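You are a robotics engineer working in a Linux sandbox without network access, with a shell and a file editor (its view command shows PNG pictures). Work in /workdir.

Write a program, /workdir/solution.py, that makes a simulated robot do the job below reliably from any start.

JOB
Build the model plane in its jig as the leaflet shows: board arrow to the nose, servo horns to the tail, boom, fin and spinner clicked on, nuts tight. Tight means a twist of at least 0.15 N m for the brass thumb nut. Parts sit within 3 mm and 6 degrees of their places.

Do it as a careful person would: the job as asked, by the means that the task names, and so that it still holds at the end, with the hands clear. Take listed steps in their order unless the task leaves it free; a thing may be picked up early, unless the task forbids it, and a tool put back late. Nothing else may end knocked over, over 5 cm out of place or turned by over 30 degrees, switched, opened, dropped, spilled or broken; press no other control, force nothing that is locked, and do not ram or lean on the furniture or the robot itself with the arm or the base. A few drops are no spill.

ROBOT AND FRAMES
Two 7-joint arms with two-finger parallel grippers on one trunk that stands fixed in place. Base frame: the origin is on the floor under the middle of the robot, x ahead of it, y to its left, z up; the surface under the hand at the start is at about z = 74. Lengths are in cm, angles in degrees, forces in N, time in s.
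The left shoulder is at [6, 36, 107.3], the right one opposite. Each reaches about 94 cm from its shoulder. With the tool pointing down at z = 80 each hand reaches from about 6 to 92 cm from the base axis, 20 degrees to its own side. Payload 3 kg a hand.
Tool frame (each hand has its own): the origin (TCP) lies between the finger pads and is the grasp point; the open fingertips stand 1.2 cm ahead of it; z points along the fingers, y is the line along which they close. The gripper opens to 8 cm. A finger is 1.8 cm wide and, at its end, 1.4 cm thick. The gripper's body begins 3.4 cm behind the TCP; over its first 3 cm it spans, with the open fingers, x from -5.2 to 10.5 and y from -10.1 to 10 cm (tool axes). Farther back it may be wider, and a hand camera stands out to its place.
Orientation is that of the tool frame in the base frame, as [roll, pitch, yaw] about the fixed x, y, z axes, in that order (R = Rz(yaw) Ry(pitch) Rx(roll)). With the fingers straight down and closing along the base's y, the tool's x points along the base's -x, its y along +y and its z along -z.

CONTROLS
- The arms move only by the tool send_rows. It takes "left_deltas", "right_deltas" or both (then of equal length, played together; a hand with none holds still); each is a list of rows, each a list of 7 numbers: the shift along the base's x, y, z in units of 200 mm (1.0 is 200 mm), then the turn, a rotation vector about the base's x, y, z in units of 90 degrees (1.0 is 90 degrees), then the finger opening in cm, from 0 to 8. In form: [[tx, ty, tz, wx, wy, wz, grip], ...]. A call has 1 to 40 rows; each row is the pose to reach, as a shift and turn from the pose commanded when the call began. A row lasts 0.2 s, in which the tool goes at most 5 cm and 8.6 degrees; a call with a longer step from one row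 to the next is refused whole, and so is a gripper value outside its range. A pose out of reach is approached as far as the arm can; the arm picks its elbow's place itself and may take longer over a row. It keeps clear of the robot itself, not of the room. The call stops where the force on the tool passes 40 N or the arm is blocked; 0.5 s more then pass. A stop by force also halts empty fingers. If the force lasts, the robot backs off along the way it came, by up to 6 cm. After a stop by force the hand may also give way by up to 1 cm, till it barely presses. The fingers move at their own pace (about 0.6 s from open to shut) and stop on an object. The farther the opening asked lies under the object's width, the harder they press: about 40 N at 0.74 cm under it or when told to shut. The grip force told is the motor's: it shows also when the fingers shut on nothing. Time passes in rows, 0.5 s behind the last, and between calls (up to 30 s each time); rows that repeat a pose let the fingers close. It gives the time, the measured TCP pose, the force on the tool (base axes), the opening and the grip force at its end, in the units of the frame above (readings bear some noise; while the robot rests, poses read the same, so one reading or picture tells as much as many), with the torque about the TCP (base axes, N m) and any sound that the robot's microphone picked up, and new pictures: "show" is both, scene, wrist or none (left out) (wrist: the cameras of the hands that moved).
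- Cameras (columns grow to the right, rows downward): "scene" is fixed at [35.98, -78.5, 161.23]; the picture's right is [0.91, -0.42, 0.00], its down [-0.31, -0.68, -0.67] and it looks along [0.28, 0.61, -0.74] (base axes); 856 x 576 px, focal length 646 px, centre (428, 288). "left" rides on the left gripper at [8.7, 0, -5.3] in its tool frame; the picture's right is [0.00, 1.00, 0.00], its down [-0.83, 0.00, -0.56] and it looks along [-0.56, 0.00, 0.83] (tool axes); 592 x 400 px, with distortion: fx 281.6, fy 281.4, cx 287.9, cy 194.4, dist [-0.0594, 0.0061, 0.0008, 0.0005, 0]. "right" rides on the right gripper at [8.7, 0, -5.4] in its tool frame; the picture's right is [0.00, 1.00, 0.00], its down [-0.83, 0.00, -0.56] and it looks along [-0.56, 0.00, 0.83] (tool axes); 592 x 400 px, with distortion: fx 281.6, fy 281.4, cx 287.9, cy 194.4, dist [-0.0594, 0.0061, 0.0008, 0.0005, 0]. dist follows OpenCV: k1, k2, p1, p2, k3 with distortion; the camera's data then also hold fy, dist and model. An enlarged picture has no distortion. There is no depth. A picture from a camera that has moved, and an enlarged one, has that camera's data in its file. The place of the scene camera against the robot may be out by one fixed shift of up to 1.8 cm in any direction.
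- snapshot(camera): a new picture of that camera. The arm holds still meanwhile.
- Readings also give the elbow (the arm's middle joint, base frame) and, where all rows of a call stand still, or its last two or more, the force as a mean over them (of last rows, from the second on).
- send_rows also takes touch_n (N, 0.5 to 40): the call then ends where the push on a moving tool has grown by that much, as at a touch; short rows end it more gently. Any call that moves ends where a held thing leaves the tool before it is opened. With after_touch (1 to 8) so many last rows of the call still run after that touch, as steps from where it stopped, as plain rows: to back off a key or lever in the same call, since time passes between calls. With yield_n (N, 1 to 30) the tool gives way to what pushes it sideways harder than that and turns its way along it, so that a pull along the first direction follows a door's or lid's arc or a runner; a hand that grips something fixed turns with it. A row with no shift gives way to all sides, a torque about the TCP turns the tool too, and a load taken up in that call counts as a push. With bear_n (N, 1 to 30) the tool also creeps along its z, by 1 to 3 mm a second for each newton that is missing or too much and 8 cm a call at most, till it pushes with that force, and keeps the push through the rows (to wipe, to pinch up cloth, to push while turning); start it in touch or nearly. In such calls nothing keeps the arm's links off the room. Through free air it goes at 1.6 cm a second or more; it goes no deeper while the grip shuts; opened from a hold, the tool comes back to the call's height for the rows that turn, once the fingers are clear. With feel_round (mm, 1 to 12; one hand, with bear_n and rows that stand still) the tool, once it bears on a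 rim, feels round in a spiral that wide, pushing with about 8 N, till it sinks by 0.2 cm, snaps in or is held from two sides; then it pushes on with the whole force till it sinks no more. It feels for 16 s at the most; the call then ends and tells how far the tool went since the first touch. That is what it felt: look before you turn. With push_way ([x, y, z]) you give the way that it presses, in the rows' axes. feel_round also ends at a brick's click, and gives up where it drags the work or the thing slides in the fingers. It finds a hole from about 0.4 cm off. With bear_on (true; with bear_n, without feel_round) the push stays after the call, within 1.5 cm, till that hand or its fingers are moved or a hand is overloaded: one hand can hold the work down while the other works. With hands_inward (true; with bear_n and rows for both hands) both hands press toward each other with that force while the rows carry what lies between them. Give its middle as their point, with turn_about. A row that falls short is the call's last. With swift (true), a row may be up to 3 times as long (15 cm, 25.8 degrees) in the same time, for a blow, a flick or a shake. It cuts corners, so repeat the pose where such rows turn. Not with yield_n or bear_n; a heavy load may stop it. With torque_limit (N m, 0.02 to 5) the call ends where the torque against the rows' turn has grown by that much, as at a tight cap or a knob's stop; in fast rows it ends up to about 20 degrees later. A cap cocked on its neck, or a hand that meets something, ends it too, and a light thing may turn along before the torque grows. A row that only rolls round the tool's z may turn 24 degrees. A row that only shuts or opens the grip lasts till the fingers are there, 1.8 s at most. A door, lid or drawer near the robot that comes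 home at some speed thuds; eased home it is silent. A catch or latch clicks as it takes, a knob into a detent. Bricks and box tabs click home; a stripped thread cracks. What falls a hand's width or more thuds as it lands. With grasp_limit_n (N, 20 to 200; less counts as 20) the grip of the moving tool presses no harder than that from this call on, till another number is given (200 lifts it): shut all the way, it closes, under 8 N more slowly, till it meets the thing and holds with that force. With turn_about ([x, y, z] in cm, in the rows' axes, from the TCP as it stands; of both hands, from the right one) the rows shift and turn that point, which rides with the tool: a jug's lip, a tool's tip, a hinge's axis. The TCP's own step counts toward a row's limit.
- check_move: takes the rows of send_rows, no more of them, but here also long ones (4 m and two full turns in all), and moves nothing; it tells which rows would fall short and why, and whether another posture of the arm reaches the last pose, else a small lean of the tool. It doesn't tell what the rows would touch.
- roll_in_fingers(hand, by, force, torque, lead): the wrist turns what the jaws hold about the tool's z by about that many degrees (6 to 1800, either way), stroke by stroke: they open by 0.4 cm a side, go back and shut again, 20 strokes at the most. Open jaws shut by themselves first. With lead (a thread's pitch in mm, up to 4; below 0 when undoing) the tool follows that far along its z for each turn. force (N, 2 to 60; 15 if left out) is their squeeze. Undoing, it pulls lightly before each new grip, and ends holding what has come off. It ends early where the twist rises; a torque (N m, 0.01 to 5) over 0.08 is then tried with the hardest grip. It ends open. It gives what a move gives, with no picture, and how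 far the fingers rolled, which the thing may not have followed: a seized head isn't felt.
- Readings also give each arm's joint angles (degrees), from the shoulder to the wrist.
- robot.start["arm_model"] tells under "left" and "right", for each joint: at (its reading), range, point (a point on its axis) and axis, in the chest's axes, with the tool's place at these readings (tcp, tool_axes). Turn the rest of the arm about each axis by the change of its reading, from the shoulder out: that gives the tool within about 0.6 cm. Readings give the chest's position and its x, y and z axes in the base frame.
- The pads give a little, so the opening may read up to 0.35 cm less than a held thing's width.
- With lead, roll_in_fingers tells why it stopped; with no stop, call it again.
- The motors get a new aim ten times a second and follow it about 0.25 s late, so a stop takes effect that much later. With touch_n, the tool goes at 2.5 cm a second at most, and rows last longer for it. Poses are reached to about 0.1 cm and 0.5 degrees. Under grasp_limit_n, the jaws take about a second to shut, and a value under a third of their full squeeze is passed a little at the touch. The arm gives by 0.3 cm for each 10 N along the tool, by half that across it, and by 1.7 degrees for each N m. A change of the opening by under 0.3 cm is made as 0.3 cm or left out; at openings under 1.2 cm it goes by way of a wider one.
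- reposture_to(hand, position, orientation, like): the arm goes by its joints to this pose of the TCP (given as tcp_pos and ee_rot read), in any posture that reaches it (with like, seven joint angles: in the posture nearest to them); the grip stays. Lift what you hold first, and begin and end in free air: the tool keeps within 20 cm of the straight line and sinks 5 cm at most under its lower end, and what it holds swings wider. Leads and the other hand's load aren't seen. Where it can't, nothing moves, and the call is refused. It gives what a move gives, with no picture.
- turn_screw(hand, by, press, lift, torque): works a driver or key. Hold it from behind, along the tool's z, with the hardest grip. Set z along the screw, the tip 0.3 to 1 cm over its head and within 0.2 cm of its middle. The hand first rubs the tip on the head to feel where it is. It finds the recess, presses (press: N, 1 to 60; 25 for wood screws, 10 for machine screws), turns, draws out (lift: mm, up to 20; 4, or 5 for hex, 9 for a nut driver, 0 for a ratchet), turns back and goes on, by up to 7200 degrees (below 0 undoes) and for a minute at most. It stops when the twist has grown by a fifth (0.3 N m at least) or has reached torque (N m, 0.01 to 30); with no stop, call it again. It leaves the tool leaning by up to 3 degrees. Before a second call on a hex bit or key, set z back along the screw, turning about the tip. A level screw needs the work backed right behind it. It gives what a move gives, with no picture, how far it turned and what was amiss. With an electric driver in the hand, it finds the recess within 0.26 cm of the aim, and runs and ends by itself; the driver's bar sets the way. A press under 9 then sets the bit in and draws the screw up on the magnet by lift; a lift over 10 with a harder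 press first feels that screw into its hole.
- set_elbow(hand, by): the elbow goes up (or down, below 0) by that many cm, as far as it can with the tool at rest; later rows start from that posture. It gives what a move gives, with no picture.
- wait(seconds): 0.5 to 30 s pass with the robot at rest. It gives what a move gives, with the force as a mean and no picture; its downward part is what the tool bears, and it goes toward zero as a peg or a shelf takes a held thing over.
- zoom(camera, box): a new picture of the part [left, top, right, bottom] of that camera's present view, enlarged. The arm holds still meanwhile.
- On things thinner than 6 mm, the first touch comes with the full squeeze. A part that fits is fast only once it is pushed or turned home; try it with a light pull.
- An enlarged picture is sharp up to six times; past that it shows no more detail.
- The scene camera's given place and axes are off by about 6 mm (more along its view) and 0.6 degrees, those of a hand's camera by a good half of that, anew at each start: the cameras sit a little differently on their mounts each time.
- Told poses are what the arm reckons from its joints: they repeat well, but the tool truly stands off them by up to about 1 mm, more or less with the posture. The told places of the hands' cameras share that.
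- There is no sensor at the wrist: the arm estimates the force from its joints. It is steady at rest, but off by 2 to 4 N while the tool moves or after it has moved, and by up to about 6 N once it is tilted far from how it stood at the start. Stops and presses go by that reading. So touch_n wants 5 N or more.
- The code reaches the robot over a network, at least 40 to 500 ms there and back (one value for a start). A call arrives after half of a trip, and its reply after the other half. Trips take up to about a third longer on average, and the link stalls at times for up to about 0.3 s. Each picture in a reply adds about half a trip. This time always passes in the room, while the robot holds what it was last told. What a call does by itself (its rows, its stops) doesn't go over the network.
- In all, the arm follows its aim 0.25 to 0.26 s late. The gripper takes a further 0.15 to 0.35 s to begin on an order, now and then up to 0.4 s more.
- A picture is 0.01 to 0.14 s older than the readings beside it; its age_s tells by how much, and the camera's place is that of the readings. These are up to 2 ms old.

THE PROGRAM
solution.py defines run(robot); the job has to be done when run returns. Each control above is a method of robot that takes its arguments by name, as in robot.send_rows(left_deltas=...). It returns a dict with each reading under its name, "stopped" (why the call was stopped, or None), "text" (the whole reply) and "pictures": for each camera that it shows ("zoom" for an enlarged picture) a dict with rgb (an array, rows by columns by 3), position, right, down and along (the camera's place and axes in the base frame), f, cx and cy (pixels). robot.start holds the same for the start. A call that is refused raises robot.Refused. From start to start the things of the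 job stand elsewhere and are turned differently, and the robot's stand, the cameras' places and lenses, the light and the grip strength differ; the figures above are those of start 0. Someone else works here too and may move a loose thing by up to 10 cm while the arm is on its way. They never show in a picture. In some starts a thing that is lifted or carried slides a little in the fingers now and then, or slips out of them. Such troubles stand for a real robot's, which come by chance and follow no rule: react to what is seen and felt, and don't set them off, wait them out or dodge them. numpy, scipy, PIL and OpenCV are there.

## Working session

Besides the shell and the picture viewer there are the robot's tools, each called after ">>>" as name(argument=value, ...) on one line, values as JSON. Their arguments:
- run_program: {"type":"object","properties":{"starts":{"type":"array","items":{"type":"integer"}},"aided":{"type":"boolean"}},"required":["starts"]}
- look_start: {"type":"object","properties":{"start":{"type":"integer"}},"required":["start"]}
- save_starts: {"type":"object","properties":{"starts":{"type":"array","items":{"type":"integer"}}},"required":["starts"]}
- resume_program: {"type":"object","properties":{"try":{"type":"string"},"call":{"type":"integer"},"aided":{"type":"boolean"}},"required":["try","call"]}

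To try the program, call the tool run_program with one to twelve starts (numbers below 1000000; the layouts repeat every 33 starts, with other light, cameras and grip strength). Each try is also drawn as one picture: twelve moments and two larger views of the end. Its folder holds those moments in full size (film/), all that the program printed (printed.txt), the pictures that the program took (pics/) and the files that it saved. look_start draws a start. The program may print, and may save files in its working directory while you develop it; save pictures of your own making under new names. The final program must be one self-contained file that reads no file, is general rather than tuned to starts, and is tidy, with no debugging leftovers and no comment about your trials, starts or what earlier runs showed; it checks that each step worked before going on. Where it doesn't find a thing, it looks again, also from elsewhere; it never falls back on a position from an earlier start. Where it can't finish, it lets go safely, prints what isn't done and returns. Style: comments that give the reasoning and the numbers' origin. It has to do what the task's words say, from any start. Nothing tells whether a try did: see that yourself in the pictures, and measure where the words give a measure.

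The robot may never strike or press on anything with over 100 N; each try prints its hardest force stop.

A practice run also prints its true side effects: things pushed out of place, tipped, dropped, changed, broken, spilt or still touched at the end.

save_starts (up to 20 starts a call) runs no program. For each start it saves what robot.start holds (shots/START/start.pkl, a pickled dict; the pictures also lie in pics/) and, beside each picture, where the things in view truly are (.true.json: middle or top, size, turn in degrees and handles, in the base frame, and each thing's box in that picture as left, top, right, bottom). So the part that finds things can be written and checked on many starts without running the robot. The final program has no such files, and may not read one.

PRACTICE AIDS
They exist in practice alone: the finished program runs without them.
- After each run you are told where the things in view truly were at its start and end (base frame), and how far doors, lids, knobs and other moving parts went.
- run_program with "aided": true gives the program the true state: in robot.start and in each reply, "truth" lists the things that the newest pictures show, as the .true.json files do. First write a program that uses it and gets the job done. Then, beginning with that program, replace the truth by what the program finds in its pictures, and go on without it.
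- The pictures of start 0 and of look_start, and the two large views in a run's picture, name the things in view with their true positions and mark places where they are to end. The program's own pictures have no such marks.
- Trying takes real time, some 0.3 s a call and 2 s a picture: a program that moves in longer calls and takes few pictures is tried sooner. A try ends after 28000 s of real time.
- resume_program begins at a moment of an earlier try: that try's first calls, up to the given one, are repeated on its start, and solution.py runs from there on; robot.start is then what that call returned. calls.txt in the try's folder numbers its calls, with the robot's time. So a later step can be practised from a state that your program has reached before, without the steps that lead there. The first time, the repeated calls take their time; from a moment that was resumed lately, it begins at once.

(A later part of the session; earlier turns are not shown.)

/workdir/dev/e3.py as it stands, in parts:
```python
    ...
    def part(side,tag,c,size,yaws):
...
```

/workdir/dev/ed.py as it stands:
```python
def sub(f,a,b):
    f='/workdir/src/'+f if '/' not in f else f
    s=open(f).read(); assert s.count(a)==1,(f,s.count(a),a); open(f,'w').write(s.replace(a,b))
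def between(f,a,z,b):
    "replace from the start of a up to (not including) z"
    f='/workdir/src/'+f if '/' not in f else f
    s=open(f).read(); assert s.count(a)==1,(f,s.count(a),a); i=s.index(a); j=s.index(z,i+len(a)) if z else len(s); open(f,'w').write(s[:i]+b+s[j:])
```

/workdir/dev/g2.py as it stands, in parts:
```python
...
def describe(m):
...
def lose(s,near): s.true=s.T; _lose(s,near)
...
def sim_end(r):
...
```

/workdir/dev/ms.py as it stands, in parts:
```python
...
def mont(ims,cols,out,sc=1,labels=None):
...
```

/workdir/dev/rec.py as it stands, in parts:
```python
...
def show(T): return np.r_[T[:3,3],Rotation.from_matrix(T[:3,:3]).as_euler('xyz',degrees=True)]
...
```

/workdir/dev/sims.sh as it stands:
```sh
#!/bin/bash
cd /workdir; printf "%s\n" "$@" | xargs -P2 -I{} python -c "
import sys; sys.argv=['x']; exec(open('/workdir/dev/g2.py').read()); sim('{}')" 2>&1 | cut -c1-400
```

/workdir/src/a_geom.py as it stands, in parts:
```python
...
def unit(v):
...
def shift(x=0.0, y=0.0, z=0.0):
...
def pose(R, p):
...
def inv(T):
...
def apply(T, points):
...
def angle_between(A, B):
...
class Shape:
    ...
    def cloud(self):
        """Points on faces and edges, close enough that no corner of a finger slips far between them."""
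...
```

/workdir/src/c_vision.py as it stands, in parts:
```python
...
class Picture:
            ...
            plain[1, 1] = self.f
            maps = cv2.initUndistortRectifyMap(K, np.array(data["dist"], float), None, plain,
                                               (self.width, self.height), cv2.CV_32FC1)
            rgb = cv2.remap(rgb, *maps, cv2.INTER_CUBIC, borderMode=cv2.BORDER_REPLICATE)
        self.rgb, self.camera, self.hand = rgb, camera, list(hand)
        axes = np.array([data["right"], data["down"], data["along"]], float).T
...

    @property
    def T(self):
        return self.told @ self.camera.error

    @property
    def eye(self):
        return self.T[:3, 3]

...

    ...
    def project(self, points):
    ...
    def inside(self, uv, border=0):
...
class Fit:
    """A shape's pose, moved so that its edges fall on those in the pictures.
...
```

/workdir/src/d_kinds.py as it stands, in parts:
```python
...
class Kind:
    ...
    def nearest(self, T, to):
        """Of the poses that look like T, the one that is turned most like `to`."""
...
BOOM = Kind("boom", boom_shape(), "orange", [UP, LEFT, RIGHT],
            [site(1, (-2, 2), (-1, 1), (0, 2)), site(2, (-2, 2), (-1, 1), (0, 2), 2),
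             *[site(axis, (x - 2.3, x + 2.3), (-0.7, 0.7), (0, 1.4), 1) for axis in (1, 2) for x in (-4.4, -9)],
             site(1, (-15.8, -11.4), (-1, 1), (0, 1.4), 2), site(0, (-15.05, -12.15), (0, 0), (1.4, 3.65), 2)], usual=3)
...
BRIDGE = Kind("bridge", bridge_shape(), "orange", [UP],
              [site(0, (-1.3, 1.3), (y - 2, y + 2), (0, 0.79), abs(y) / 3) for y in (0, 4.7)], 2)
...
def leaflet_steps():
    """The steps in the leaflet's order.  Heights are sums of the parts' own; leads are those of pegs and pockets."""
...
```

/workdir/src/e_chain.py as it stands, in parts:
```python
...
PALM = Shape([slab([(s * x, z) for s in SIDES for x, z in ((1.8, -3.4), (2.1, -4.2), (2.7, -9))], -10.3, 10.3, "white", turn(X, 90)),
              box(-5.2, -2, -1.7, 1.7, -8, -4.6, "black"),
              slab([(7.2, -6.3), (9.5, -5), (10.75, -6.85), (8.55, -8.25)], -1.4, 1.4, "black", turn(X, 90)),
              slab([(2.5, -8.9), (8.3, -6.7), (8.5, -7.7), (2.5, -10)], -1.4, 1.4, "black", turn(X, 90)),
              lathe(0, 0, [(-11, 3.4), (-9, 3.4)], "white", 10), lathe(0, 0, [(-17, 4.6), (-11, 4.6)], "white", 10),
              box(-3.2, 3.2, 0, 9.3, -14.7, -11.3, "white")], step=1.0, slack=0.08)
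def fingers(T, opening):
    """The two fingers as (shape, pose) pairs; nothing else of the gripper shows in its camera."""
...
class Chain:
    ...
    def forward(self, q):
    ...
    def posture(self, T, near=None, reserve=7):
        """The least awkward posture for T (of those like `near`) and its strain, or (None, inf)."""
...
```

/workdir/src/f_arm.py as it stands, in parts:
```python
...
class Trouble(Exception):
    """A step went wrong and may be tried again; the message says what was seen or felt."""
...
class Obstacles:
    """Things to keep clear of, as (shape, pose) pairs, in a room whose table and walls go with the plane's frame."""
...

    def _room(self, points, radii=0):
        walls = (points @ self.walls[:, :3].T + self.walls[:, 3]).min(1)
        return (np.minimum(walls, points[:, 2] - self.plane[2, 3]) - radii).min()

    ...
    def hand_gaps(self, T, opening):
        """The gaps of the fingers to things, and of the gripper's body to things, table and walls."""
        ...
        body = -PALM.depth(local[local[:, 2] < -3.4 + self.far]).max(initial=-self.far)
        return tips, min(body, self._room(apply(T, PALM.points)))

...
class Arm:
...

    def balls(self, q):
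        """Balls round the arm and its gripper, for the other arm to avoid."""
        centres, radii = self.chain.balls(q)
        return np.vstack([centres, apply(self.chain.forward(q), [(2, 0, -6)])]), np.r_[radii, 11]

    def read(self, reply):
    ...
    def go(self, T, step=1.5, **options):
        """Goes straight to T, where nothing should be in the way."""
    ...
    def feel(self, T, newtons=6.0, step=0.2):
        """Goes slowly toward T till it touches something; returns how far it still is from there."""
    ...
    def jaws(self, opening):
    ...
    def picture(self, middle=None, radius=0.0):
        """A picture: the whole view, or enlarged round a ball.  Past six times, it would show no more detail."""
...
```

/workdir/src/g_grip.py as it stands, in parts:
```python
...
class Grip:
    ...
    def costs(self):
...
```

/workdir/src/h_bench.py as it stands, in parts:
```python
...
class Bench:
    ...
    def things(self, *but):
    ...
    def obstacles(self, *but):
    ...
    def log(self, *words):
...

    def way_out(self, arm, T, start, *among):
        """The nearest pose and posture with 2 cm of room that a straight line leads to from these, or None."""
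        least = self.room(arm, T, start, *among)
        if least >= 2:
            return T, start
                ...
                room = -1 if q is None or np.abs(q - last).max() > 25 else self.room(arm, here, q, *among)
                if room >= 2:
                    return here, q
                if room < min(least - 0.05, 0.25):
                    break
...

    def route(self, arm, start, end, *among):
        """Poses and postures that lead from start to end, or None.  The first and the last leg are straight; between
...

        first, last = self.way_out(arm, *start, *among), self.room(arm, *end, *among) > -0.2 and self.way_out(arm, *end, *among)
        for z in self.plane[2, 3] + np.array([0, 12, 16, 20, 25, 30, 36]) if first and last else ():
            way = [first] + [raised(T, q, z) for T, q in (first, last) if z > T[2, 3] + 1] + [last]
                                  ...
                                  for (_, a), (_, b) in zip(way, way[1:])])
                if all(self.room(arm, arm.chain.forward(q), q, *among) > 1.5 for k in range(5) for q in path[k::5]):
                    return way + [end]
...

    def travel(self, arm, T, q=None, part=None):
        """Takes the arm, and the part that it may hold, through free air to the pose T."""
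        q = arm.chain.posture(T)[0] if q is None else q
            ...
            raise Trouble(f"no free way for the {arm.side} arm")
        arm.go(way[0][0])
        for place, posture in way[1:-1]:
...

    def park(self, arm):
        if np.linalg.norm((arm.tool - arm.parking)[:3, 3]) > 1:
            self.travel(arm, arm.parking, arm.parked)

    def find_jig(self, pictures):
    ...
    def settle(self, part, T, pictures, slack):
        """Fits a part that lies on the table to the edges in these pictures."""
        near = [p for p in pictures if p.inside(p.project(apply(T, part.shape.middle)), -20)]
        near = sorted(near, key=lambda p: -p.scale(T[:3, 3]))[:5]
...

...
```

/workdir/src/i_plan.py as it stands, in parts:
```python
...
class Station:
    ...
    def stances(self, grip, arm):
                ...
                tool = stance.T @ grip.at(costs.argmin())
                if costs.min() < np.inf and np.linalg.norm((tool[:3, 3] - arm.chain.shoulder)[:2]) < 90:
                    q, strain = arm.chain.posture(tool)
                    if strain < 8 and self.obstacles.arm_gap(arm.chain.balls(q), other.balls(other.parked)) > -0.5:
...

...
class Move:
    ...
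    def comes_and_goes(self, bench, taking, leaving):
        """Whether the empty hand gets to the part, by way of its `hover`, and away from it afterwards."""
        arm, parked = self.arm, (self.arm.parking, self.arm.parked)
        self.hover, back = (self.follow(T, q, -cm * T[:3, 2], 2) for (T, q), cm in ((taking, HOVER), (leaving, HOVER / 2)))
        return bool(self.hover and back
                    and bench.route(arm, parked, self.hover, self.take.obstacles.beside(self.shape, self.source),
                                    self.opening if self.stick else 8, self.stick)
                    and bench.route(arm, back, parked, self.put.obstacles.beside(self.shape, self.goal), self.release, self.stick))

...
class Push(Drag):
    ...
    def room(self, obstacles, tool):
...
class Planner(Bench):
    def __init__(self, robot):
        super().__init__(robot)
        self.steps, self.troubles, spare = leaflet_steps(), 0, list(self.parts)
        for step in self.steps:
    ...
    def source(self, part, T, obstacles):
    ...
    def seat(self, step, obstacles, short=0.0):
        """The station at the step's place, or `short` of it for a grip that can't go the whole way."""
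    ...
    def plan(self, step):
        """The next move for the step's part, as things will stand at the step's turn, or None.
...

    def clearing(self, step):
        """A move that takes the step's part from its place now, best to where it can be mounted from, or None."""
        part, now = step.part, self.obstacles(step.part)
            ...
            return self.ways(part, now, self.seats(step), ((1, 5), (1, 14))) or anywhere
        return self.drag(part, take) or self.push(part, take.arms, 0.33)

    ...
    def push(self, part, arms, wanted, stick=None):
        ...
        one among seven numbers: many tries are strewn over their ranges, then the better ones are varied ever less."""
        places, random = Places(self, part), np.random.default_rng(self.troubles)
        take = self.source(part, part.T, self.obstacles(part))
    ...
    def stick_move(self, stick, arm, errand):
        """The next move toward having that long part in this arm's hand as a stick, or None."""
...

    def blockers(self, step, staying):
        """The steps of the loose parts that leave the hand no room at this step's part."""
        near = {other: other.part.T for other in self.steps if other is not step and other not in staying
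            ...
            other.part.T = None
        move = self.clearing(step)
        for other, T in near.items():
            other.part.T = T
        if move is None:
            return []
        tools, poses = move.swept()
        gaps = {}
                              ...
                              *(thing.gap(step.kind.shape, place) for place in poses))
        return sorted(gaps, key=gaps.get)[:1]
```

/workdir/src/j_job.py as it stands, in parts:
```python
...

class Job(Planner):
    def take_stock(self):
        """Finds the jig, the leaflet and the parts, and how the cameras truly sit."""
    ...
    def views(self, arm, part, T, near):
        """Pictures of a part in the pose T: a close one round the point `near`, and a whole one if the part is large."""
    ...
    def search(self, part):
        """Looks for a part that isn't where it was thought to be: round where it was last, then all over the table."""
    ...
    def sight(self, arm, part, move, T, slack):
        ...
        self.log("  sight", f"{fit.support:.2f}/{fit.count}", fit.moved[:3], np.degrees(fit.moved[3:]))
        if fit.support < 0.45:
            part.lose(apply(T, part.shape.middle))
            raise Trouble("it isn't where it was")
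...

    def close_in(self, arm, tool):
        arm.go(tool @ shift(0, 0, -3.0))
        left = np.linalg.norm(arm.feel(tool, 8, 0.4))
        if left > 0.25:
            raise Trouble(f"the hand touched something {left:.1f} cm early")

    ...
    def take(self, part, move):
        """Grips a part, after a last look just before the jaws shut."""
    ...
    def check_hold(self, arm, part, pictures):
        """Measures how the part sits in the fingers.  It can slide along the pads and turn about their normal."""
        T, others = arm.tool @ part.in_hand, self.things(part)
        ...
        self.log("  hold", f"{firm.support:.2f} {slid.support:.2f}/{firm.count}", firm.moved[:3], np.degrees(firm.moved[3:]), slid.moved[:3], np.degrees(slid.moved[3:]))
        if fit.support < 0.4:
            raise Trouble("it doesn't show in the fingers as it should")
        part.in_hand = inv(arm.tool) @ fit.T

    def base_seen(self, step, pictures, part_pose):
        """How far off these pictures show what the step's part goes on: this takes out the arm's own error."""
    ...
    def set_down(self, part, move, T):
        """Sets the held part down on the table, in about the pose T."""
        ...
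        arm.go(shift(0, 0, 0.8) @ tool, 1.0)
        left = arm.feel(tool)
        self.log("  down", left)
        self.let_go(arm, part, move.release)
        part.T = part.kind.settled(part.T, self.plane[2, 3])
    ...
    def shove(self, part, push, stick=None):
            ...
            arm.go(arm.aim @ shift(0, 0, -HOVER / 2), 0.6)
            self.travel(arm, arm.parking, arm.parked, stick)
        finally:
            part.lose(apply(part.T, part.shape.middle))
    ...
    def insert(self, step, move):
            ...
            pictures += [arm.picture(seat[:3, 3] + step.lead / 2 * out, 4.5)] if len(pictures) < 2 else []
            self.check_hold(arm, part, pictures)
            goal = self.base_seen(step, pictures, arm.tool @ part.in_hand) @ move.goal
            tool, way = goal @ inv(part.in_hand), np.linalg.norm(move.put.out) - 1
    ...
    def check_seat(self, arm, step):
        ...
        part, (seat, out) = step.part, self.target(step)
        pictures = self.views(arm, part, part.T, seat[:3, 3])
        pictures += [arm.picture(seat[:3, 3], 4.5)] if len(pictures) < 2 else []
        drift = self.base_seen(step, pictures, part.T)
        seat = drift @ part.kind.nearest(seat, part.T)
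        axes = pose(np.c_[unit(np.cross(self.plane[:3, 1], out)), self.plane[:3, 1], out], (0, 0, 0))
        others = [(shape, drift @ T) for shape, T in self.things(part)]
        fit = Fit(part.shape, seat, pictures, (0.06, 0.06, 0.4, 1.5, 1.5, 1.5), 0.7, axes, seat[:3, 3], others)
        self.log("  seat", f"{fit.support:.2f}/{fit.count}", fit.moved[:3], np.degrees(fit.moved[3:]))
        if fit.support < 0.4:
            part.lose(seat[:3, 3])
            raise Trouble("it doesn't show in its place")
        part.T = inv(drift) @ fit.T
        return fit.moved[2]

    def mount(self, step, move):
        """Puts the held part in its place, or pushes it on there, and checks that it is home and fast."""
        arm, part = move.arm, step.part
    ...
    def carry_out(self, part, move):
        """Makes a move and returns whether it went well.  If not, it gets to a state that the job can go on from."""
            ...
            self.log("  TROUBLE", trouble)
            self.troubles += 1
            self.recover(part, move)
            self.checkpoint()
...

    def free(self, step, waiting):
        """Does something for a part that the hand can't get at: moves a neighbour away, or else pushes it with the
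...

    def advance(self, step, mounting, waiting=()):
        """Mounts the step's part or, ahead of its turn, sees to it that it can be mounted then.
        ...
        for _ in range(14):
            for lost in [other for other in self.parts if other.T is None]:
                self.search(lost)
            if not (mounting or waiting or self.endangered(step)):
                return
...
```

```bash
cd /workdir && cat src/g_grip.py; cat dev/g2.py
```

```text
# ----------------------------------------------------------------------------------------------
# Grips, and the room that the hand needs for them.
# ----------------------------------------------------------------------------------------------

class Front:
    """How far ahead along z a shape reaches over each point of the xy plane, when it is grown by a margin."""

    def __init__(self, shape, grown, cell):
        self.cell, self.low = cell, shape.points.min(0)[:2] - grown - 2 * cell
        self.high, self.most = shape.points.max(0)[:2] + grown + 2 * cell, shape.points[:, 2].max() + grown
        xy = np.stack(np.meshgrid(*map(np.arange, self.low, self.high + cell, (cell, cell)), indexing="ij"), -1)
        self.z = np.full(xy.shape[:2], -np.inf, np.float32)
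        for solid in shape.solids:
            rise = np.where(np.abs(solid.planes[:, 2]) < 1e-6, 1e-6, solid.planes[:, 2])
            meets = (grown - solid.planes[:, 3] - xy @ solid.planes[:, :2].T) / rise
            ahead, behind = meets[..., rise > 0].min(2), meets[..., rise < 0].max(2)
            self.z = np.where(ahead > behind, np.maximum(self.z, ahead), self.z)
        self.z[[0, -1]] = self.z[:, [0, -1]] = -np.inf

    def travel(self, x, y, z, sideways, most):
        """How far the shape can go along z, up to `most`, before it meets a point: for each shift along x."""
        near = (y > self.low[1]) & (y < self.high[1]) & (z < most + self.most) \
            & (x > self.low[0] + sideways[0]) & (x < self.high[0] + sideways[-1])
        i = np.clip(((x[near] - sideways[:, None] - self.low[0]) / self.cell + 0.5).astype(int), 0, len(self.z) - 1)
        j = ((y[near] - self.low[1]) / self.cell + 0.5).astype(int)
        return (z[near] - self.z[i, j]).min(1, initial=most + 1)


class Margin:
    """The gaps to keep: from each open pad to the part, from the fingers and from the body to all else."""

    def __init__(self, pads, tips, body, cost):
        self.pads, self.tips, self.body, self.cost = pads, tips, body, cost

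    @cached_property
    def fronts(self):
        return Front(FINGER, self.tips, 0.02), Front(PALM, self.body, 0.15)

    def travel(self, points, width, sideways, most, give=0.17):
        """How far the tool can go along its z among these points, while its fingers are free to open, and to
        squeeze till the pads have given."""
        x, y, z = points[points[:, 2] > -24].T
        beside = np.abs(y) - np.clip(np.abs(y) - 0.7, width / 2 - give, width / 2 + self.pads)
        return np.minimum(self.fronts[0].travel(x, beside, z, sideways, most), self.fronts[1].travel(x, y, z, sideways, most))


# A part on the table is known to about 1 mm; in the fuselage, the part itself guides the hand.
TAKING = Margin(0.6, 0.3, 1.0, 0), Margin(0.3, 0.12, 0.5, 1.5)
LEAVING = Margin(0.35, 0.17, 0.8, 0), Margin(0.12, 0.08, 0.4, 1.0)
OWN = Margin(0.5, 0.1, 0.5, 0)


class Grip:
    """The tool's axes on a site of a part.  T is the tool's pose in the part's frame with the TCP midway between the
    site's faces; from there it may be shifted `sideways` (tool x) and `deeper` (tool z), at the `costs` of that grid.
    Where the pads stand askew to the faces, they need more `width` than the part's `thickness`.
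    The part reaches `ahead` of the TCP by that much."""

    def __init__(self, shape, site, T):
        axis, self.bounds, self.cost = site
        self.shape, self.axis, self.T, self.thickness = shape, axis, T, np.ptp(self.bounds[axis])
        wide, _, deep = np.abs(T[:3, :3].T) @ (np.ptp(self.bounds, axis=1) * (np.arange(3) != axis)) / 2
        self.askew, self.ahead = abs(T[axis, 1]) < 0.999, apply(inv(T), shape.points)[:, 2].max()
        self.sideways = np.linspace(-0.5, 0.5, 5) if self.askew else np.linspace(-1, 1, 15) * (wide + 0.3)
        self.deeper = np.arange(-deep - 0.9, deep + 0.3, 0.05)

    @cached_property
    def faces(self):
        """Points a mm apart on each of the two faces, in the tool's frame."""
        spans = [np.linspace(a, b, 2 + int((b - a) / 0.1) if b > a else 1) for a, b in self.bounds]
        return apply(inv(self.T), [np.stack(np.meshgrid(*spans[:self.axis], face, *spans[self.axis + 1:]), -1).reshape(-1, 3)
                                   for face in self.bounds[self.axis]])

    @cached_property
    def width(self):
        return 2 * np.abs(self.faces[np.abs(self.faces[..., 0]) < 1.05 + self.sideways[-1], 1]).max(initial=self.thickness / 2)

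    @cached_property
    def costs(self):
        sizes = np.delete(np.ptp(self.bounds, axis=1), self.axis)
        # The pad is 1.8 cm square and ends 1.2 cm ahead of the TCP; its outer mm isn't counted on.
        covered = np.min([(np.abs(x - self.sideways[:, None]) < 0.78).astype(float) @ (np.abs(z[:, None] - self.deeper - 0.3) < 0.8)
                          for x, _, z in self.faces.transpose(0, 2, 1)], 0)
        share = covered / self.faces.shape[1] / np.prod(np.minimum(1.6 / np.maximum(sizes, 1e-3), 1))
        costs = 3 * (1 - np.minimum(share, 1)) ** 2 + 0.25 * np.abs(self.sideways)[:, None] + 0.1 * np.abs(self.deeper + 0.3)
        free = OWN.travel(apply(inv(self.T), self.shape.cloud), self.width, self.sideways, self.deeper[-1], -OWN.tips - 0.04)
        return np.where((share > 0.28) & (self.deeper < free[:, None]) & (self.width < 7.4), self.cost + costs, np.inf)

    def at(self, index):
        i, j = np.unravel_index(index, self.costs.shape)
        return self.T @ shift(self.sideways[i], 0, self.deeper[j])

    def crowding(self, T, points, table, margins):
        """Over the grid of shifts: the cost of the widest margin that fits, when the part has the pose T."""
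        tool, costs = T @ self.T, np.full(self.costs.shape, np.inf)
        height = tool[2, 3] - table + tool[2, 0] * self.sideways[:, None] + tool[2, 2] * self.deeper
        local = None
        for margin in reversed(margins):
            tips = (FINGER.points + (0, self.width / 2 + margin.pads, 0)) * np.array([[(1, 1, 1)], [(1, -1, 1)]])
            lowest = min((tips @ tool[2, :3]).min() - min(margin.tips, 0.17), (PALM.points @ tool[2, :3]).min() - margin.body)
            fits = (height + lowest > 0) & np.isfinite(self.costs)
            if not fits.any():
                break
            local = (points - tool[:3, 3].astype(np.float32)) @ tool[:3, :3].astype(np.float32) if local is None else local
            costs[fits & (self.deeper < margin.travel(local, self.width, self.sideways, self.deeper[-1])[:, None])] = margin.cost
        return costs
"plays the job through without a robot, from a survey's state"
exec(open('/workdir/dev/lib.py').read())
def describe(m):
    t=lambda T:'%+.0f'%(np.degrees(np.arccos(np.clip(-T[2,2],-1,1)))*(1 if T[2,0]>=0 else -1))
    if isinstance(m,Push): return f"{m.arm.side[0]} c{m.cost:.1f} {m.side.astype(int)} {m.numbers.round(1)}"
    return f"{m.arm.side[0]} c{m.cost:.1f} w{m.grip.width:.1f}+{m.opening-m.grip.width:.1f}/{m.release-m.grip.width:.1f} {t(m.source@m.hold)}>{t(m.goal@m.hold)} h{m.hold[:3,3]}"+(' short' if m.put.short else '')+(f" by {(m.goal-m.source)[:2,3]}" if isinstance(m,Drag) else '')
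def _go(s,T,*a,**k):
    q=s.chain.posture(T,s.q,1)[0]
    if q is None: raise Trouble('out of reach')
    s.aim=s.tool=T; s.q=q
def _sw(s,q,T): s.aim=s.tool=T; s.q=q
def _jaws(s,o): s.gap=s.opening=o
def _feel(s,T,*a): _go(s,T); return np.zeros(3)
def _shut(s,n): s.gap=s.opening=s.expect; s.reply={s.side+'_grasp_force':0}
Arm.go,Arm.swing_to,Arm.jaws,Arm.feel,Arm.shut=_go,_sw,_jaws,_feel,_shut
_lose=Part.lose
def lose(s,near): s.true=s.T; _lose(s,near)
Part.lose=lose
class Sim(Job):
    def views(s,*a): return []
    def check_hold(s,*a): pass
    def sight(s,arm,part,move,T,slack):
        if not isinstance(move,Push): arm.expect=move.grip.thickness-.05
        s.n+=slack==.5; return T
    def draw_out(s,part,move):
        Job.draw_out(s,part,move); part.true=move.goal@inv(move.source)@(move.turned if s.n%2 else move.source)
    def insert(s,step,move): s.travel(move.arm,*move.above,part=step.part); move.arm.go(move.goal@move.hold)
    def press(s,arm,step): arm.clicked=True; step.part.in_hand=inv(arm.tool)@step.kind.nearest(s.target(step)[0],arm.tool@step.part.in_hand)
    def tighten(s,arm): return True
    def check_seat(s,arm,step):
        T,out=s.target(step); T=step.kind.nearest(T,step.part.T); d=(step.part.T-T)[:3,3]@out
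        if out[2]>.9: d=min(d,.18) if step.fix=='click' else 0
        step.part.T=shift(*d*out)@T; return d
    def search(s,part):
        if getattr(part,'true',None) is None: raise Failure('missing '+part.kind.name)
        part.T=part.true
    def log(s,*w):
        if w[0].startswith('  ') and 'TROUBLE' not in w[0]: return
        t=time.time()-s.t; s.t=time.time(); line=' '.join(map(str,w)); s.lines.append('%4.1fs '%t+line)
        if s.verbose: print(s.lines[-1],flush=True)
        if 'TROUBLE' in line or 'blocked' in line or any(k in line for k in ('drag','push','stick','rake')) or t>25 or ' c' in line and float(line.split(' c')[1].split()[0])>5: s.notes.append('[%.0fs %s]'%(t,' '.join(line.split(' w')[0].split(' [')[0].split()[:6])))
        if sum('TROUBLE' in n for n in s.notes)>1: raise Failure('troubles')
def sim(r,verbose=False,change=None):
    global Job
    J,Job=Job,Sim; b=bench_of(r); Job=J; b.t=t0=time.time(); b.lines=[]; b.notes=[]; b.verbose=verbose; b.n=0
    if change: change(b)
    try: b.build(); b.finish(); end='ok'
    except (Trouble,Failure) as e: end='FAIL '+str(e)
    pickle.dump([(p.T,p.mounted) for p in b.parts],open(rundir(r)+'/simend.pkl','wb'))
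    print(r,'%.0fs'%(time.time()-t0),b.n,'moves',end,' '.join(b.notes),flush=True); open(rundir(r)+'/sim.txt','w').write('\n'.join(b.lines)+'\n'); return b
def sim_end(r):
    global Job
    J,Job=Job,Sim; b=bench_of(r); Job=J; b.t=time.time(); b.lines=[]; b.notes=[]; b.verbose=True; b.n=0
    for p,(T,m) in zip(b.parts,pickle.load(open(rundir(r)+'/simend.pkl','rb'))): p.T,p.mounted=T,m
    return b
if sys.argv[0].endswith('g2.py'):
    for r in sys.argv[1:]: sim(r,len(sys.argv)==2)
```

```bash
cd /workdir && python - <<'E'
exec(open('dev/ed.py').read())
sub('src/h_bench.py','''near = [p for p in pictures if p.inside(p.project(apply(T, part.shape.middle)), -20)]''','''near = [p for p in pictures if p.inside(p.project(apply(T, part.shape.cloud[::7])), 4).any()]''')
sub('src/f_arm.py','''        """Balls round the arm and its gripper, for the other arm to avoid."""
        centres, radii = self.chain.balls(q)
        return np.vstack([centres, apply(self.chain.forward(q), [(2, 0, -6)])]), np.r_[radii, 11]''','''        """Balls round the arm with its gripper, shoulder and foot, for the other arm to avoid."""
        (centres, radii), shoulder = self.chain.balls(q), self.chain.shoulder
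        more = apply(self.chain.forward(q), (2, 0, -6)), (shoulder + centres[0]) / 2, shoulder, shoulder - 14 * Z, shoulder - 28 * Z
        return np.vstack([centres, *more]), np.r_[radii, 11, 10, 11, 10, 12]''')
sub('src/j_job.py','''        if fit.support < 0.45:
            part.lose''','''        if fit.count < FEW:
            # The plane is in the camera's way: what was seen before has to do.
            fit.T = T
        elif fit.support < 0.45:
            part.lose''')
sub('src/j_job.py','''class Job(Planner):
''','''# With fewer edge points than these in view, a part counts as hidden.
FEW = 40


class Job(Planner):
''')
sub('src/j_job.py','''        """Measures how the part sits in the fingers.  It can slide along the pads and turn about their normal."""''','''        """Measures how the part sits in the fingers, and returns whether it was in view for that.
        It can slide along the pads and turn about their normal."""''')
sub('src/j_job.py','''        if fit.support < 0.4:
            raise Trouble("it doesn't show in the fingers as it should")
        part.in_hand = inv(arm.tool) @ fit.T
''','''        if firm.count < FEW:
            return False
        if fit.support < 0.4:
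            raise Trouble("it doesn't show in the fingers as it should")
        part.in_hand = inv(arm.tool) @ fit.T
        return True
''')
sub('src/j_job.py','''            self.check_hold(arm, part, pictures)
            goal =''','''            if not self.check_hold(arm, part, pictures):
                # The propeller's blade can stand between camera and spinner; from farther out it doesn't.
                self.travel(arm, shift(*6 * out) @ move.above[0], part=part)
                self.check_hold(arm, part, self.views(arm, part, arm.tool @ part.in_hand, arm.tool[:3, 3]))
                self.travel(arm, *move.above, part=part)
            goal =''')
between('src/j_job.py','''        pictures = self.views(arm, part, part.T, seat[:3, 3])
''','''        self.log("  seat"''','''        axes = pose(np.c_[unit(np.cross(self.plane[:3, 1], out)), self.plane[:3, 1], out], (0, 0, 0))
        for back in (0, 6):
            if back:
                self.travel(arm, shift(*back * out) @ arm.aim)
            pictures = self.views(arm, part, part.T, seat[:3, 3])
            pictures += [arm.picture(seat[:3, 3], 4.5)] if len(pictures) < 2 else []
            drift = self.base_seen(step, pictures, part.T)
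            home, others = drift @ part.kind.nearest(seat, part.T), [(shape, drift @ T) for shape, T in self.things(part)]
            fit = Fit(part.shape, home, pictures, (0.06, 0.06, 0.4, 1.5, 1.5, 1.5), 0.7, axes, home[:3, 3], others)
            if fit.count >= FEW:
                break
''')
sub('src/j_job.py','''        left = arm.feel(tool)
        self.log("  down", left)
''','''        left = np.linalg.norm(arm.feel(tool))
        self.log("  down", left)
        if left > 0.5:
            self.doubt(arm.tool[:3, 3], part)
            raise Trouble(f"it touched something {left:.1f} cm over the table")
''')
sub('src/j_job.py','''    def close_in(self, arm, tool):
        arm.go(tool @ shift(0, 0, -3.0))
        left = np.linalg.norm(arm.feel(tool, 8, 0.4))
        if left > 0.25:
''','''    def doubt(self, point, but=None):
        """After a touch where all should be free: the loose parts round there may have been moved."""
        self.doubtful += [part for part in self.parts if part is not but and part.T is not None and not (part.mounted or part.pushes)
                          and np.linalg.norm((part.T[:3, 3] - point)[:2]) < 14 + part.shape.radius]

    def close_in(self, arm, tool):
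        arm.go(tool @ shift(0, 0, -3.0))
        left = np.linalg.norm(arm.feel(tool, 8, 0.4))
        if left > 0.25:
            self.doubt(tool[:3, 3])
''')
sub('src/j_job.py','''            self.troubles += 1
''','''            self.failed.append(move)
''')
sub('src/j_job.py','''            for lost in [other for other in self.parts if other.T is None]:
                self.search(lost)
''','''            while self.doubtful:
                other = self.doubtful.pop()
                if other.T is not None:
                    other.lose(apply(other.T, other.shape.middle))
            for lost in [other for other in self.parts if other.T is None]:
                self.search(lost)
''')
sub('src/i_plan.py','''self.steps, self.troubles, spare = leaflet_steps(), 0, list(self.parts)''','''self.steps, self.failed, self.doubtful, spare = leaflet_steps(), [], [], list(self.parts)''')
sub('src/i_plan.py','default_rng(self.troubles)','default_rng(len(self.failed))')
sub('src/i_plan.py','''        """Whether the empty hand gets to the part, by way of its `hover`, and away from it afterwards."""
        arm, parked = self.arm, (self.arm.parking, self.arm.parked)
''','''        """Whether the empty hand gets to the part, by way of its `hover`, and away from it afterwards.
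        What has gone wrong twice isn't tried a third time."""
        arm, parked = self.arm, (self.arm.parking, self.arm.parked)
        tried = [move.source @ move.hold for move in bench.failed if move.arm is arm and move.shape is self.shape]
        if sum(np.linalg.norm((T - taking[0])[:3, 3]) < 2 and angle_between(T, taking[0]) < 15 for T in tried) > 1:
            return False
''')
E
sed -i 's/def check_hold(s,\*a): pass/def check_hold(s,*a): return True/' dev/g2.py; cat runs/031_start35/sim.txt runs/032_start46/sim.txt;  tail -5 runs/032_start47/sim.txt; tail -12 runs/032_start50/sim.txt; tail -8 runs/031_start38/sim.txt
```

```text
 1.0s servo mount l c1.4 w1.3+1.2/0.2 -10>-10 h[-0.2   0.    2.46]
 1.2s servo mount l c2.1 w1.3+1.2/0.2 +30>+30 h[-0.74  0.    2.58]
 0.2s   TROUBLE it lies a little otherwise, and leaves no room for that grip
 0.9s servo mount l c2.1 w1.3+1.2/0.2 +30>+30 h[-0.74  0.    2.58]
 0.3s   TROUBLE it lies a little otherwise, and leaves no room for that grip
 0.6s servo mount l c4.4 w1.3+0.6/0.2 +10>+10 h[1.57 0.   2.37]
 1.2s servo mount l c1.2 w1.3+1.2/0.2 +0>+0 h[-0.   0.   2.3]
 2.6s receiver mount l c0.8 w4.0+1.2/0.7 -0>+0 h[0. 0. 2.]
 2.5s battery mount l c1.5 w3.0+1.2/0.7 -20>-20 h[0.47 0.   2.39]
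 0.3s   TROUBLE it lies a little otherwise, and leaves no room for that grip
 1.5s battery mount l c1.5 w3.0+1.2/0.7 -20>-20 h[0.47 0.   2.39]
 0.5s   TROUBLE it lies a little otherwise, and leaves no room for that grip
 0.7s bridge mount l c0.5 w2.6+1.2/0.7 -0>+0 h[ 0.   -0.    1.39]
 2.1s thumb nut move l c0.8 w2.4+1.2/0.7 +30>+30 h[0.24 0.   1.69]
 0.8s   TROUBLE no free way for the left arm
 1.6s thumb nut move l c0.8 w2.4+1.2/0.7 +30>+30 h[0.24 0.   1.69]
 0.8s   TROUBLE no free way for the left arm
 5.6s spacer move r c3.2 w1.2+0.6/0.7 +40>+40 h[0.35 0.   1.68]
 4.9s spacer mount l c1.4 w1.2+1.2/0.2 -0>-0 h[0.3  0.   1.55]
 3.4s spacer mount l c1.4 w1.2+1.2/0.2 +0>-0 h[0.3  0.   1.55]
38.5s spacer push l c3.3 [ 0 -1  0] [-174.8   41.1   16.4   -0.     0.6    0.4   11.6]
 1.3s spacer mount r c0.4 w1.2+1.2/0.7 -10>-10 h[-0.15  0.    1.53]
 1.1s spacer mount l c0.2 w1.2+1.2/0.7 +0>+0 h[-0.   0.   1.4]
 1.1s board mount r c1.5 w5.0+1.2/0.2 -0>+0 h[0.  0.  1.4]
 7.8s bridge move r c3.7 w2.6+1.2/0.7 +20>+20 h[0.   4.25 1.62]
 0.4s   TROUBLE no free way for the right arm
85.3s boom move l c3.9 w2.9+1.2/0.7 -30>+60 h[-13.6    0.61   3.09]
 1.0s boom stick r c0.8 w2.0+1.2/0.7 -30>-30 h[0.38 0.   1.66]
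52.5s boom stick l c0.9 w2.0+1.2/0.7 -30>-30 h[-0.44  0.    1.68]
 7.6s bridge drag l c4.2 w3.5+1.2/1.2 -20>-20 h[-0.18  5.38  1.61] by [-12.56   3.36]
 3.3s thumb nut move l c2.1 w2.4+0.6/0.7 +20>+20 h[0.31 0.   1.67]
 4.7s motor drag r c5.5 w3.2+0.6/0.6 +10>+10 h[-0.    0.16  2.54] by [-0.78 -2.9 ]
 6.6s motor move r c2.8 w2.8+0.6/0.7 -10>-10 h[0.78 0.   3.09]
27.2s propeller push l c1.3 [ 0 -1  0] [169.1   9.9   7.2  -0.1   0.2  -0.1   9. ]
50.9s boom move l c5.6 w2.9+0.6/0.7 -10>+66 h[-13.6    0.97   3.31]
 0.7s boom stick r c0.8 w2.0+1.2/0.7 -30>-30 h[0.41 0.   1.71]
41.8s boom stick l c3.4 w2.0+1.2/0.7 +30>+30 h[-13.74   0.     1.67]
```

```bash
cd /workdir && cat > dev/g11.py <<'E'
exec(open('/workdir/dev/g2.py').read())
for r in ('031_start35','032_start46'):
    b=sim_end(r); step=next(s for s in b.steps if not s.part.mounted); part=step.part; m=b.plan(step); print(describe(m),show(inv(b.plane)@part.T))
    tool=m.source@m.hold; print(b.obstacles(part).hand_gaps(tool,m.opening), m.take.obstacles.hand_gaps(tool,m.opening))
    for sh,T in b.things(part):
        g=Obstacles(b.plane,[(sh,T)]).hand_gaps(tool,m.opening)
        if min(g)<1: print([k for k,v in globals().items() if v is sh or getattr(v,'shape',None) is sh],g)
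E
python dev/g11.py
```

```text
l c2.1 w1.3+1.2/0.2 +30>+30 h[-0.74  0.    2.58] [ -55.8    -9.67    0.     -0.04   -0.02 -111.8 ]
(np.float64(2.5), np.float64(-0.535716190453492)) (np.float64(2.5), np.float64(-0.535716190453492))
['FUSELAGE', 'sh'] (np.float64(2.5), np.float64(-0.535716190453492))
['JIG', 'sh'] (np.float64(2.5), np.float64(-0.535716190453492))
['NEXT_BENCH', 'sh'] (np.float64(2.5), np.float64(-0.535716190453492))
['LEAFLET', 'sh'] (np.float64(2.5), np.float64(-0.535716190453492))
['sh'] (np.float64(2.5), np.float64(-0.535716190453492))
['sh'] (np.float64(2.5), np.float64(-0.535716190453492))
['TAILPLANE', 'sh'] (np.float64(2.5), np.float64(-0.535716190453492))
['FIN', 'sh'] (np.float64(2.5), np.float64(-0.535716190453492))
['BOOM', 'sh'] (np.float64(2.5), np.float64(-0.535716190453492))
['BRIDGE', 'sh'] (np.float64(2.5), np.float64(-0.535716190453492))
['BATTERY', 'sh'] (np.float64(2.5), np.float64(-0.535716190453492))
['PROPELLER', 'sh'] (np.float64(2.5), np.float64(-0.535716190453492))
['MOTOR', 'sh'] (np.float64(2.5), np.float64(-0.535716190453492))
['BOARD', 'sh'] (np.float64(2.5), np.float64(-0.535716190453492))
['RECEIVER', 'sh'] (np.float64(2.5), np.float64(-0.535716190453492))
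['NUT', 'sh'] (np.float64(2.5), np.float64(-0.535716190453492))
['NUT', 'sh'] (np.float64(2.5), np.float64(-0.535716190453492))
['SPACER', 'sh'] (np.float64(2.5), np.float64(-0.535716190453492))
['SPACER', 'sh'] (np.float64(2.5), np.float64(-0.535716190453492))
['SPACER', 'sh'] (np.float64(2.5), np.float64(-0.535716190453492))
['SPACER', 'sh'] (np.float64(2.5), np.float64(-0.535716190453492))
['SERVO', 'part', 'm', 'sh'] (np.float64(2.5), np.float64(-0.535716190453492))
['SPINNER', 'sh'] (np.float64(2.5), np.float64(-0.535716190453492))
l c1.5 w3.0+1.2/0.7 -20>-20 h[0.47 0.   2.39] [-55.17   3.68   0.    -0.01   0.05 107.86]
(np.float64(2.5), np.float64(-0.49816896691247337)) (np.float64(2.5), np.float64(-0.49816896691247337))
['FUSELAGE', 'sh'] (np.float64(2.5), np.float64(-0.49816896691247337))
['JIG', 'sh'] (np.float64(2.5), np.float64(-0.49816896691247337))
['NEXT_BENCH', 'sh'] (np.float64(2.5), np.float64(-0.49816896691247337))
['LEAFLET', 'sh'] (np.float64(2.5), np.float64(-0.49816896691247337))
['sh'] (np.float64(2.5), np.float64(-0.49816896691247337))
['sh'] (np.float64(2.5), np.float64(-0.49816896691247337))
['TAILPLANE', 'sh'] (np.float64(2.5), np.float64(-0.49816896691247337))
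['FIN', 'sh'] (np.float64(2.5), np.float64(-0.49816896691247337))
['BOOM', 'sh'] (np.float64(2.5), np.float64(-0.49816896691247337))
['BRIDGE', 'sh'] (np.float64(2.5), np.float64(-0.49816896691247337))
['PROPELLER', 'sh'] (np.float64(2.5), np.float64(-0.49816896691247337))
['MOTOR', 'sh'] (np.float64(2.5), np.float64(-0.49816896691247337))
['BOARD', 'sh'] (np.float64(2.5), np.float64(-0.49816896691247337))
['RECEIVER', 'sh'] (np.float64(2.5), np.float64(-0.49816896691247337))
['NUT', 'sh'] (np.float64(2.5), np.float64(-0.49816896691247337))
['NUT', 'sh'] (np.float64(2.5), np.float64(-0.49816896691247337))
['SPACER', 'sh'] (np.float64(2.5), np.float64(-0.49816896691247337))
['SPACER', 'sh'] (np.float64(2.5), np.float64(-0.49816896691247337))
['SPACER', 'sh'] (np.float64(2.5), np.float64(-0.49816896691247337))
['SPACER', 'sh'] (np.float64(2.5), np.float64(-0.49816896691247337))
['SERVO', 'sh'] (np.float64(2.5), np.float64(-0.49816896691247337))
['SERVO', 'sh'] (np.float64(2.5), np.float64(-0.49816896691247337))
['SPINNER', 'sh'] (np.float64(2.5), np.float64(-0.49816896691247337))
```

```bash
cd /workdir && python - <<'E'
exec(open('dev/ed.py').read())
sub('src/f_arm.py','''    def _room(self, points, radii=0):
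''','''    def walled(self, points, radii=0):
        """The gap of these balls to the walls and the table."""
''')
s=open('src/f_arm.py').read().replace('self._room(','self.walled('); open('src/f_arm.py','w').write(s)
sub('src/i_plan.py','''                if costs.min() < np.inf and np.linalg.norm((tool[:3, 3] - arm.chain.shoulder)[:2]) < 90:
''','''                if costs.min() < np.inf and np.linalg.norm((tool[:3, 3] - arm.chain.shoulder)[:2]) < 90 \\
                        and self.obstacles.walled(apply(tool, PALM.points)) > 0.3:
''')
sub('src/i_plan.py','''        if sum(np.linalg.norm((T - taking[0])[:3, 3]) < 2 and angle_between(T, taking[0]) < 15 for T in tried) > 1:
''','''        if sum(np.linalg.norm((T - taking[0])[:3, 3]) < 2 and angle_between(T, taking[0]) < 15 for T in tried) > 1 \\
                or min(self.take.obstacles.hand_gaps(taking[0], self.opening)) < 0:
''')
E
cat > dev/g11.py <<'E'
exec(open('/workdir/dev/g2.py').read())
import traceback
for r,name in (('032_start47','thumb nut'),('032_start50','bridge')):
    b=sim_end(r)
    for step in [s for s in b.steps if not s.part.mounted and s.kind.name==name]:
        part=step.part; m=b.plan(step) or b.clearing(step); print(r,m and describe(m),show(inv(b.plane)@part.T))
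        if not m: continue
        try:
            b.take(part,m); b.set_down(part,m,m.goal) if not m.put.step else 0
        except Trouble: traceback.print_exc(limit=4); print(show(m.arm.aim),m.arm.q,m.arm.gap,show(m.hover[0]),m.hover[1]); o=b.obstacles(); print(b.room(m.arm,*m.hover,o,8),b.room(m.arm,*m.hover,o,m.arm.gap)); pickle.dump(0,open('/tmp/x','wb'))
        break
E
python dev/g11.py
```

```text
032_start47 l c0.8 w2.4+1.2/0.7 +30>+30 h[0.24 0.   1.69] [-31.13   5.94   0.     0.01   0.01  24.81]
032_start50 None [  5.76   5.69  -0.    -0.     0.   -18.43]
```

```bash
cd /workdir && cat > dev/g11.py <<'E'
exec(open('/workdir/dev/g2.py').read())
b=sim_end('032_start47'); step=next(s for s in b.steps if not s.part.mounted); part=step.part; m=b.plan(step); o=b.obstacles(); a=m.arm
for gap in (8,5,3.6,3.3,2): print(gap,b.room(a,*m.hover,o,gap),b.way_out(a,*m.hover,o,gap) is not None, b.route(a,(a.parking,a.parked),m.hover,o,gap) is not None)
b=sim_end('032_start50'); 
def pic(b,name='a',marks=()):
    im=np.full((800,1300,3),255,np.uint8); P=inv(b.plane)
    for sh,T in b.things():
        for x,y,z in apply(P@T,sh.cloud)[np.argsort(apply(P@T,sh.cloud)[:,2])]:
            u,v=int(700+10*x),int(400-10*y)
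            if 0<=u<1300 and 0<=v<800: im[v:v+2,u:u+2]=(min(255,z*25),60,255-min(255,z*25))
    for arm in b.arms:
        x,y,_=apply(P,arm.chain.shoulder); cv2.circle(im,(int(700+10*x),int(400-10*y)),795,(0,180,0),1); cv2.circle(im,(int(700+10*x),int(400-10*y)),880,(0,180,0),1)
    return im
ims=[pic(b)[100:700,300:1100],pic(sim_end('031_start38'))[100:700,300:1100]]; mont(ims,2,'a',1)
b=sim_end('031_start38'); print(show(inv(b.plane)@b.parts[-1].T))
E
python dev/g11.py
```

```text
8 2.4106793080694997 True True
5 2.343697547912598 True False
3.6 2.3436975479125977 True False
3.3 2.3436975479125977 True False
2 2.3436975479125977 True False
[   5.86    6.52    1.24 -180.     82.36 -171.05]
```

View /workdir/view/a.png

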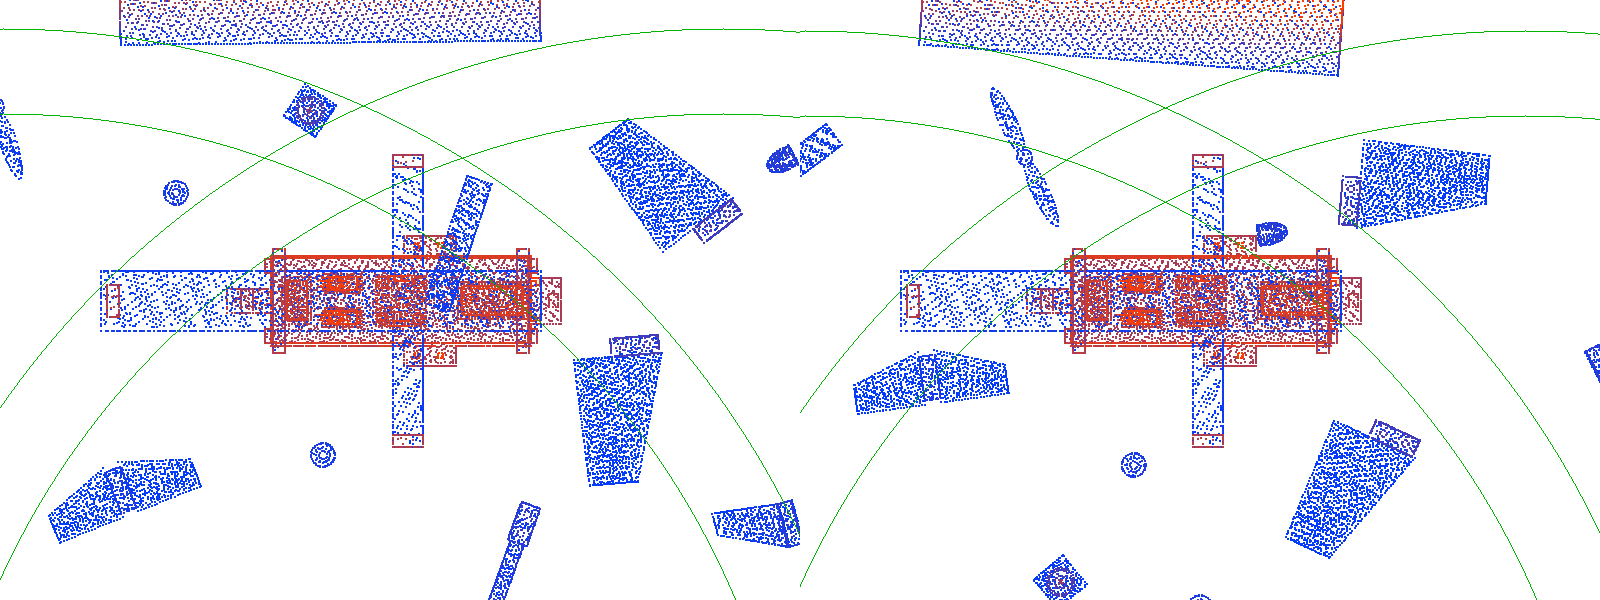

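```bash
cd /workdir && python - <<'E'
exec(open('dev/ed.py').read())
sub('src/h_bench.py','''    def way_out(self, arm, T, start, *among):
        """The nearest pose and posture with 2 cm of room that a straight line leads to from these, or None."""
        least = self.room(arm, T, start, *among)
        if least >= 2:''','''    def way_out(self, arm, T, start, *among, spare=2.0):
        """The nearest pose and posture with that much room to spare that a straight line leads to from these, or None."""
        least = self.room(arm, T, start, *among)
        if least >= spare:''')
sub('src/h_bench.py','''                if room >= 2:
                    return here, q
                if room < min(least - 0.05, 0.25):''','''                if room >= spare:
                    return here, q
                if room < min(least - 0.05, 0.25) - (2 - spare) / 4:''')
sub('src/h_bench.py','def route(self, arm, start, end, *among):','def route(self, arm, start, end, *among, spare=2.0):')
sub('src/h_bench.py','''        first, last = self.way_out(arm, *start, *among), self.room(arm, *end, *among) > -0.2 and self.way_out(arm, *end, *among)
''','''        first = self.way_out(arm, *start, *among, spare=spare)
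        last = self.room(arm, *end, *among) > -0.2 and self.way_out(arm, *end, *among, spare=spare)
''')
sub('src/h_bench.py','*among) > 1.5 for k in range(5)','*among) > spare - 0.5 for k in range(5)')
between('src/h_bench.py','''        """Takes the arm, and the part that it may hold, through free air to the pose T."""''','''        arm.go(way[0][0])''','''        """Takes the arm, and the part that it may hold, through free air to the pose T.  Ways are planned with 2 cm
        to spare and from the parking place; some of that may be used up where things turn out a little otherwise."""
        q = arm.chain.posture(T)[0] if q is None else q
        among = self.obstacles(part), arm.gap, None if part is None else (part.shape, part.in_hand)
        ways = (self.route(arm, (arm.aim, arm.q), (T, q), *among, spare=spare) for spare in (2.0, 1.5) if q is not None)
        way = next(filter(None, ways), None)
        if not way:
            if q is None or T is arm.parking or arm.is_parked and (part or arm.opening == 8):
                raise Trouble(f"no free way for the {arm.side} arm")
            self.park(arm, part)
            arm.jaws(arm.opening if part else 8)
            return self.travel(arm, T, q, part)
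''')
sub('src/h_bench.py','''    def park(self, arm):
        if np.linalg.norm((arm.tool - arm.parking)[:3, 3]) > 1:
            self.travel(arm, arm.parking, arm.parked)
''','''    def park(self, arm, part=None):
        if not arm.is_parked:
            self.travel(arm, arm.parking, arm.parked, part)
''')
sub('src/f_arm.py','''    def balls(self, q):
        """Balls round the arm with''','''    @property
    def is_parked(self):
        return np.linalg.norm((self.aim - self.parking)[:3, 3]) < 1

    def balls(self, q):
        """Balls round the arm with''')
sub('src/j_job.py','self.travel(arm, arm.parking, arm.parked, stick)\n        finally','self.park(arm, stick)\n        finally')
sub('src/j_job.py','        self.travel(arm, arm.parking, arm.parked, stick)\n','        self.park(arm, stick)\n')
sub('src/i_plan.py','''    def clearing(self, step):
        """A move that takes the step's part from its place now, best to where it can be mounted from, or None."""''','''    def clearing(self, step, room=0.2):
        """A move that takes the step's part from its place now, best to where it can be mounted from, or None.
        If it has to be a push, that leaves the hand so much `room`."""''')
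sub('src/i_plan.py','self.push(part, take.arms, 0.33)','self.push(part, take.arms, room)')
sub('src/i_plan.py','''    def blockers(self, step, staying):
        """The steps of the loose parts that leave the hand no room at this step's part."""''','''    def blocker(self, step, staying, room):
        """The step of the loose part that is most in the way of the hand at this step's part, or None."""''')
sub('src/i_plan.py','''        move = self.clearing(step)
        for other, T in near.items():
            other.part.T = T
        if move is None:
            return []
''','''        move = near and self.clearing(step, room)
        for other, T in near.items():
            other.part.T = T
        if not move:
            return None
''')
sub('src/i_plan.py','return sorted(gaps, key=gaps.get)[:1]','return min(gaps, key=gaps.get)')
between('src/j_job.py','''    def free(self, step, waiting):''','''    def advance(self''','''    def make_room(self, step, waiting, room):
        """Moves a neighbour of the step's part away, if that helps; returns whether it does."""
        blocker = self.blocker(step, waiting, room)
        if blocker:
            self.log(step.kind.name, "blocked by", blocker.kind.name)
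            self.advance(blocker, False, (*waiting, step))
        return bool(blocker)

    def free(self, step, waiting):
        """Does something for a part that the hand can't get at: moves a neighbour away, or else pushes it with a
        finger that has very little room, or else with the boom or the bridge.  Returns whether there was a way."""
        part = step.part
        arms = sorted(self.arms, key=lambda arm: np.linalg.norm(arm.chain.shoulder - part.T[:3, 3]))
        if self.make_room(step, waiting, 0.2):
            return True
        push = self.push(part, arms, 0.1)
        if push:
            self.carry_out(part, push)
        if push or self.make_room(step, waiting, 0.1):
            return True
        sticks = [other for kind in (BOOM, BRIDGE) for other in self.parts if other.kind is kind and other is not part and not other.mounted]
        for arm, stick in itertools.product(arms, sticks):
            for _ in range(4):
                if stick.T is None:
                    self.search(stick)
                move = self.stick_move(stick, arm, part)
                went = move and self.carry_out(stick, move)
                if part.T is None:
                    return True
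                if not move or went and move.put.errand:
                    break
        return False

''')
E
dev/sims.sh 031_start38 032_start50 031_start35 032_start46 032_start47
```

```text
031_start38 154s 31 moves ok [8s bridge drag l c4.2] [4s motor drag r c5.5] [22s propeller push l c1.3] [49s spinner blocked by red-tipped] [28s spinner push r c2.1] [2s boom move l c5.5]
031_start35 58s 26 moves ok [19s boom move r c5.4]
032_start46 71s 29 moves ok [17s motor drag l c3.5] [3s propeller drag l c4.8] [4s thumb nut move l c5.4]
bridge: no free way for the right arm
032_start50 312s 15 moves FAIL the bridge lies where no hand can take it [24s spacer push l c3.3] [0s TROUBLE no free] [149s boom move l c3.9] [1s boom stick r c0.8] [60s boom stick l c0.9]
032_start47 96s 30 moves ok [3s propeller drag l c2.2] [26s spinner push r c1.0]
```

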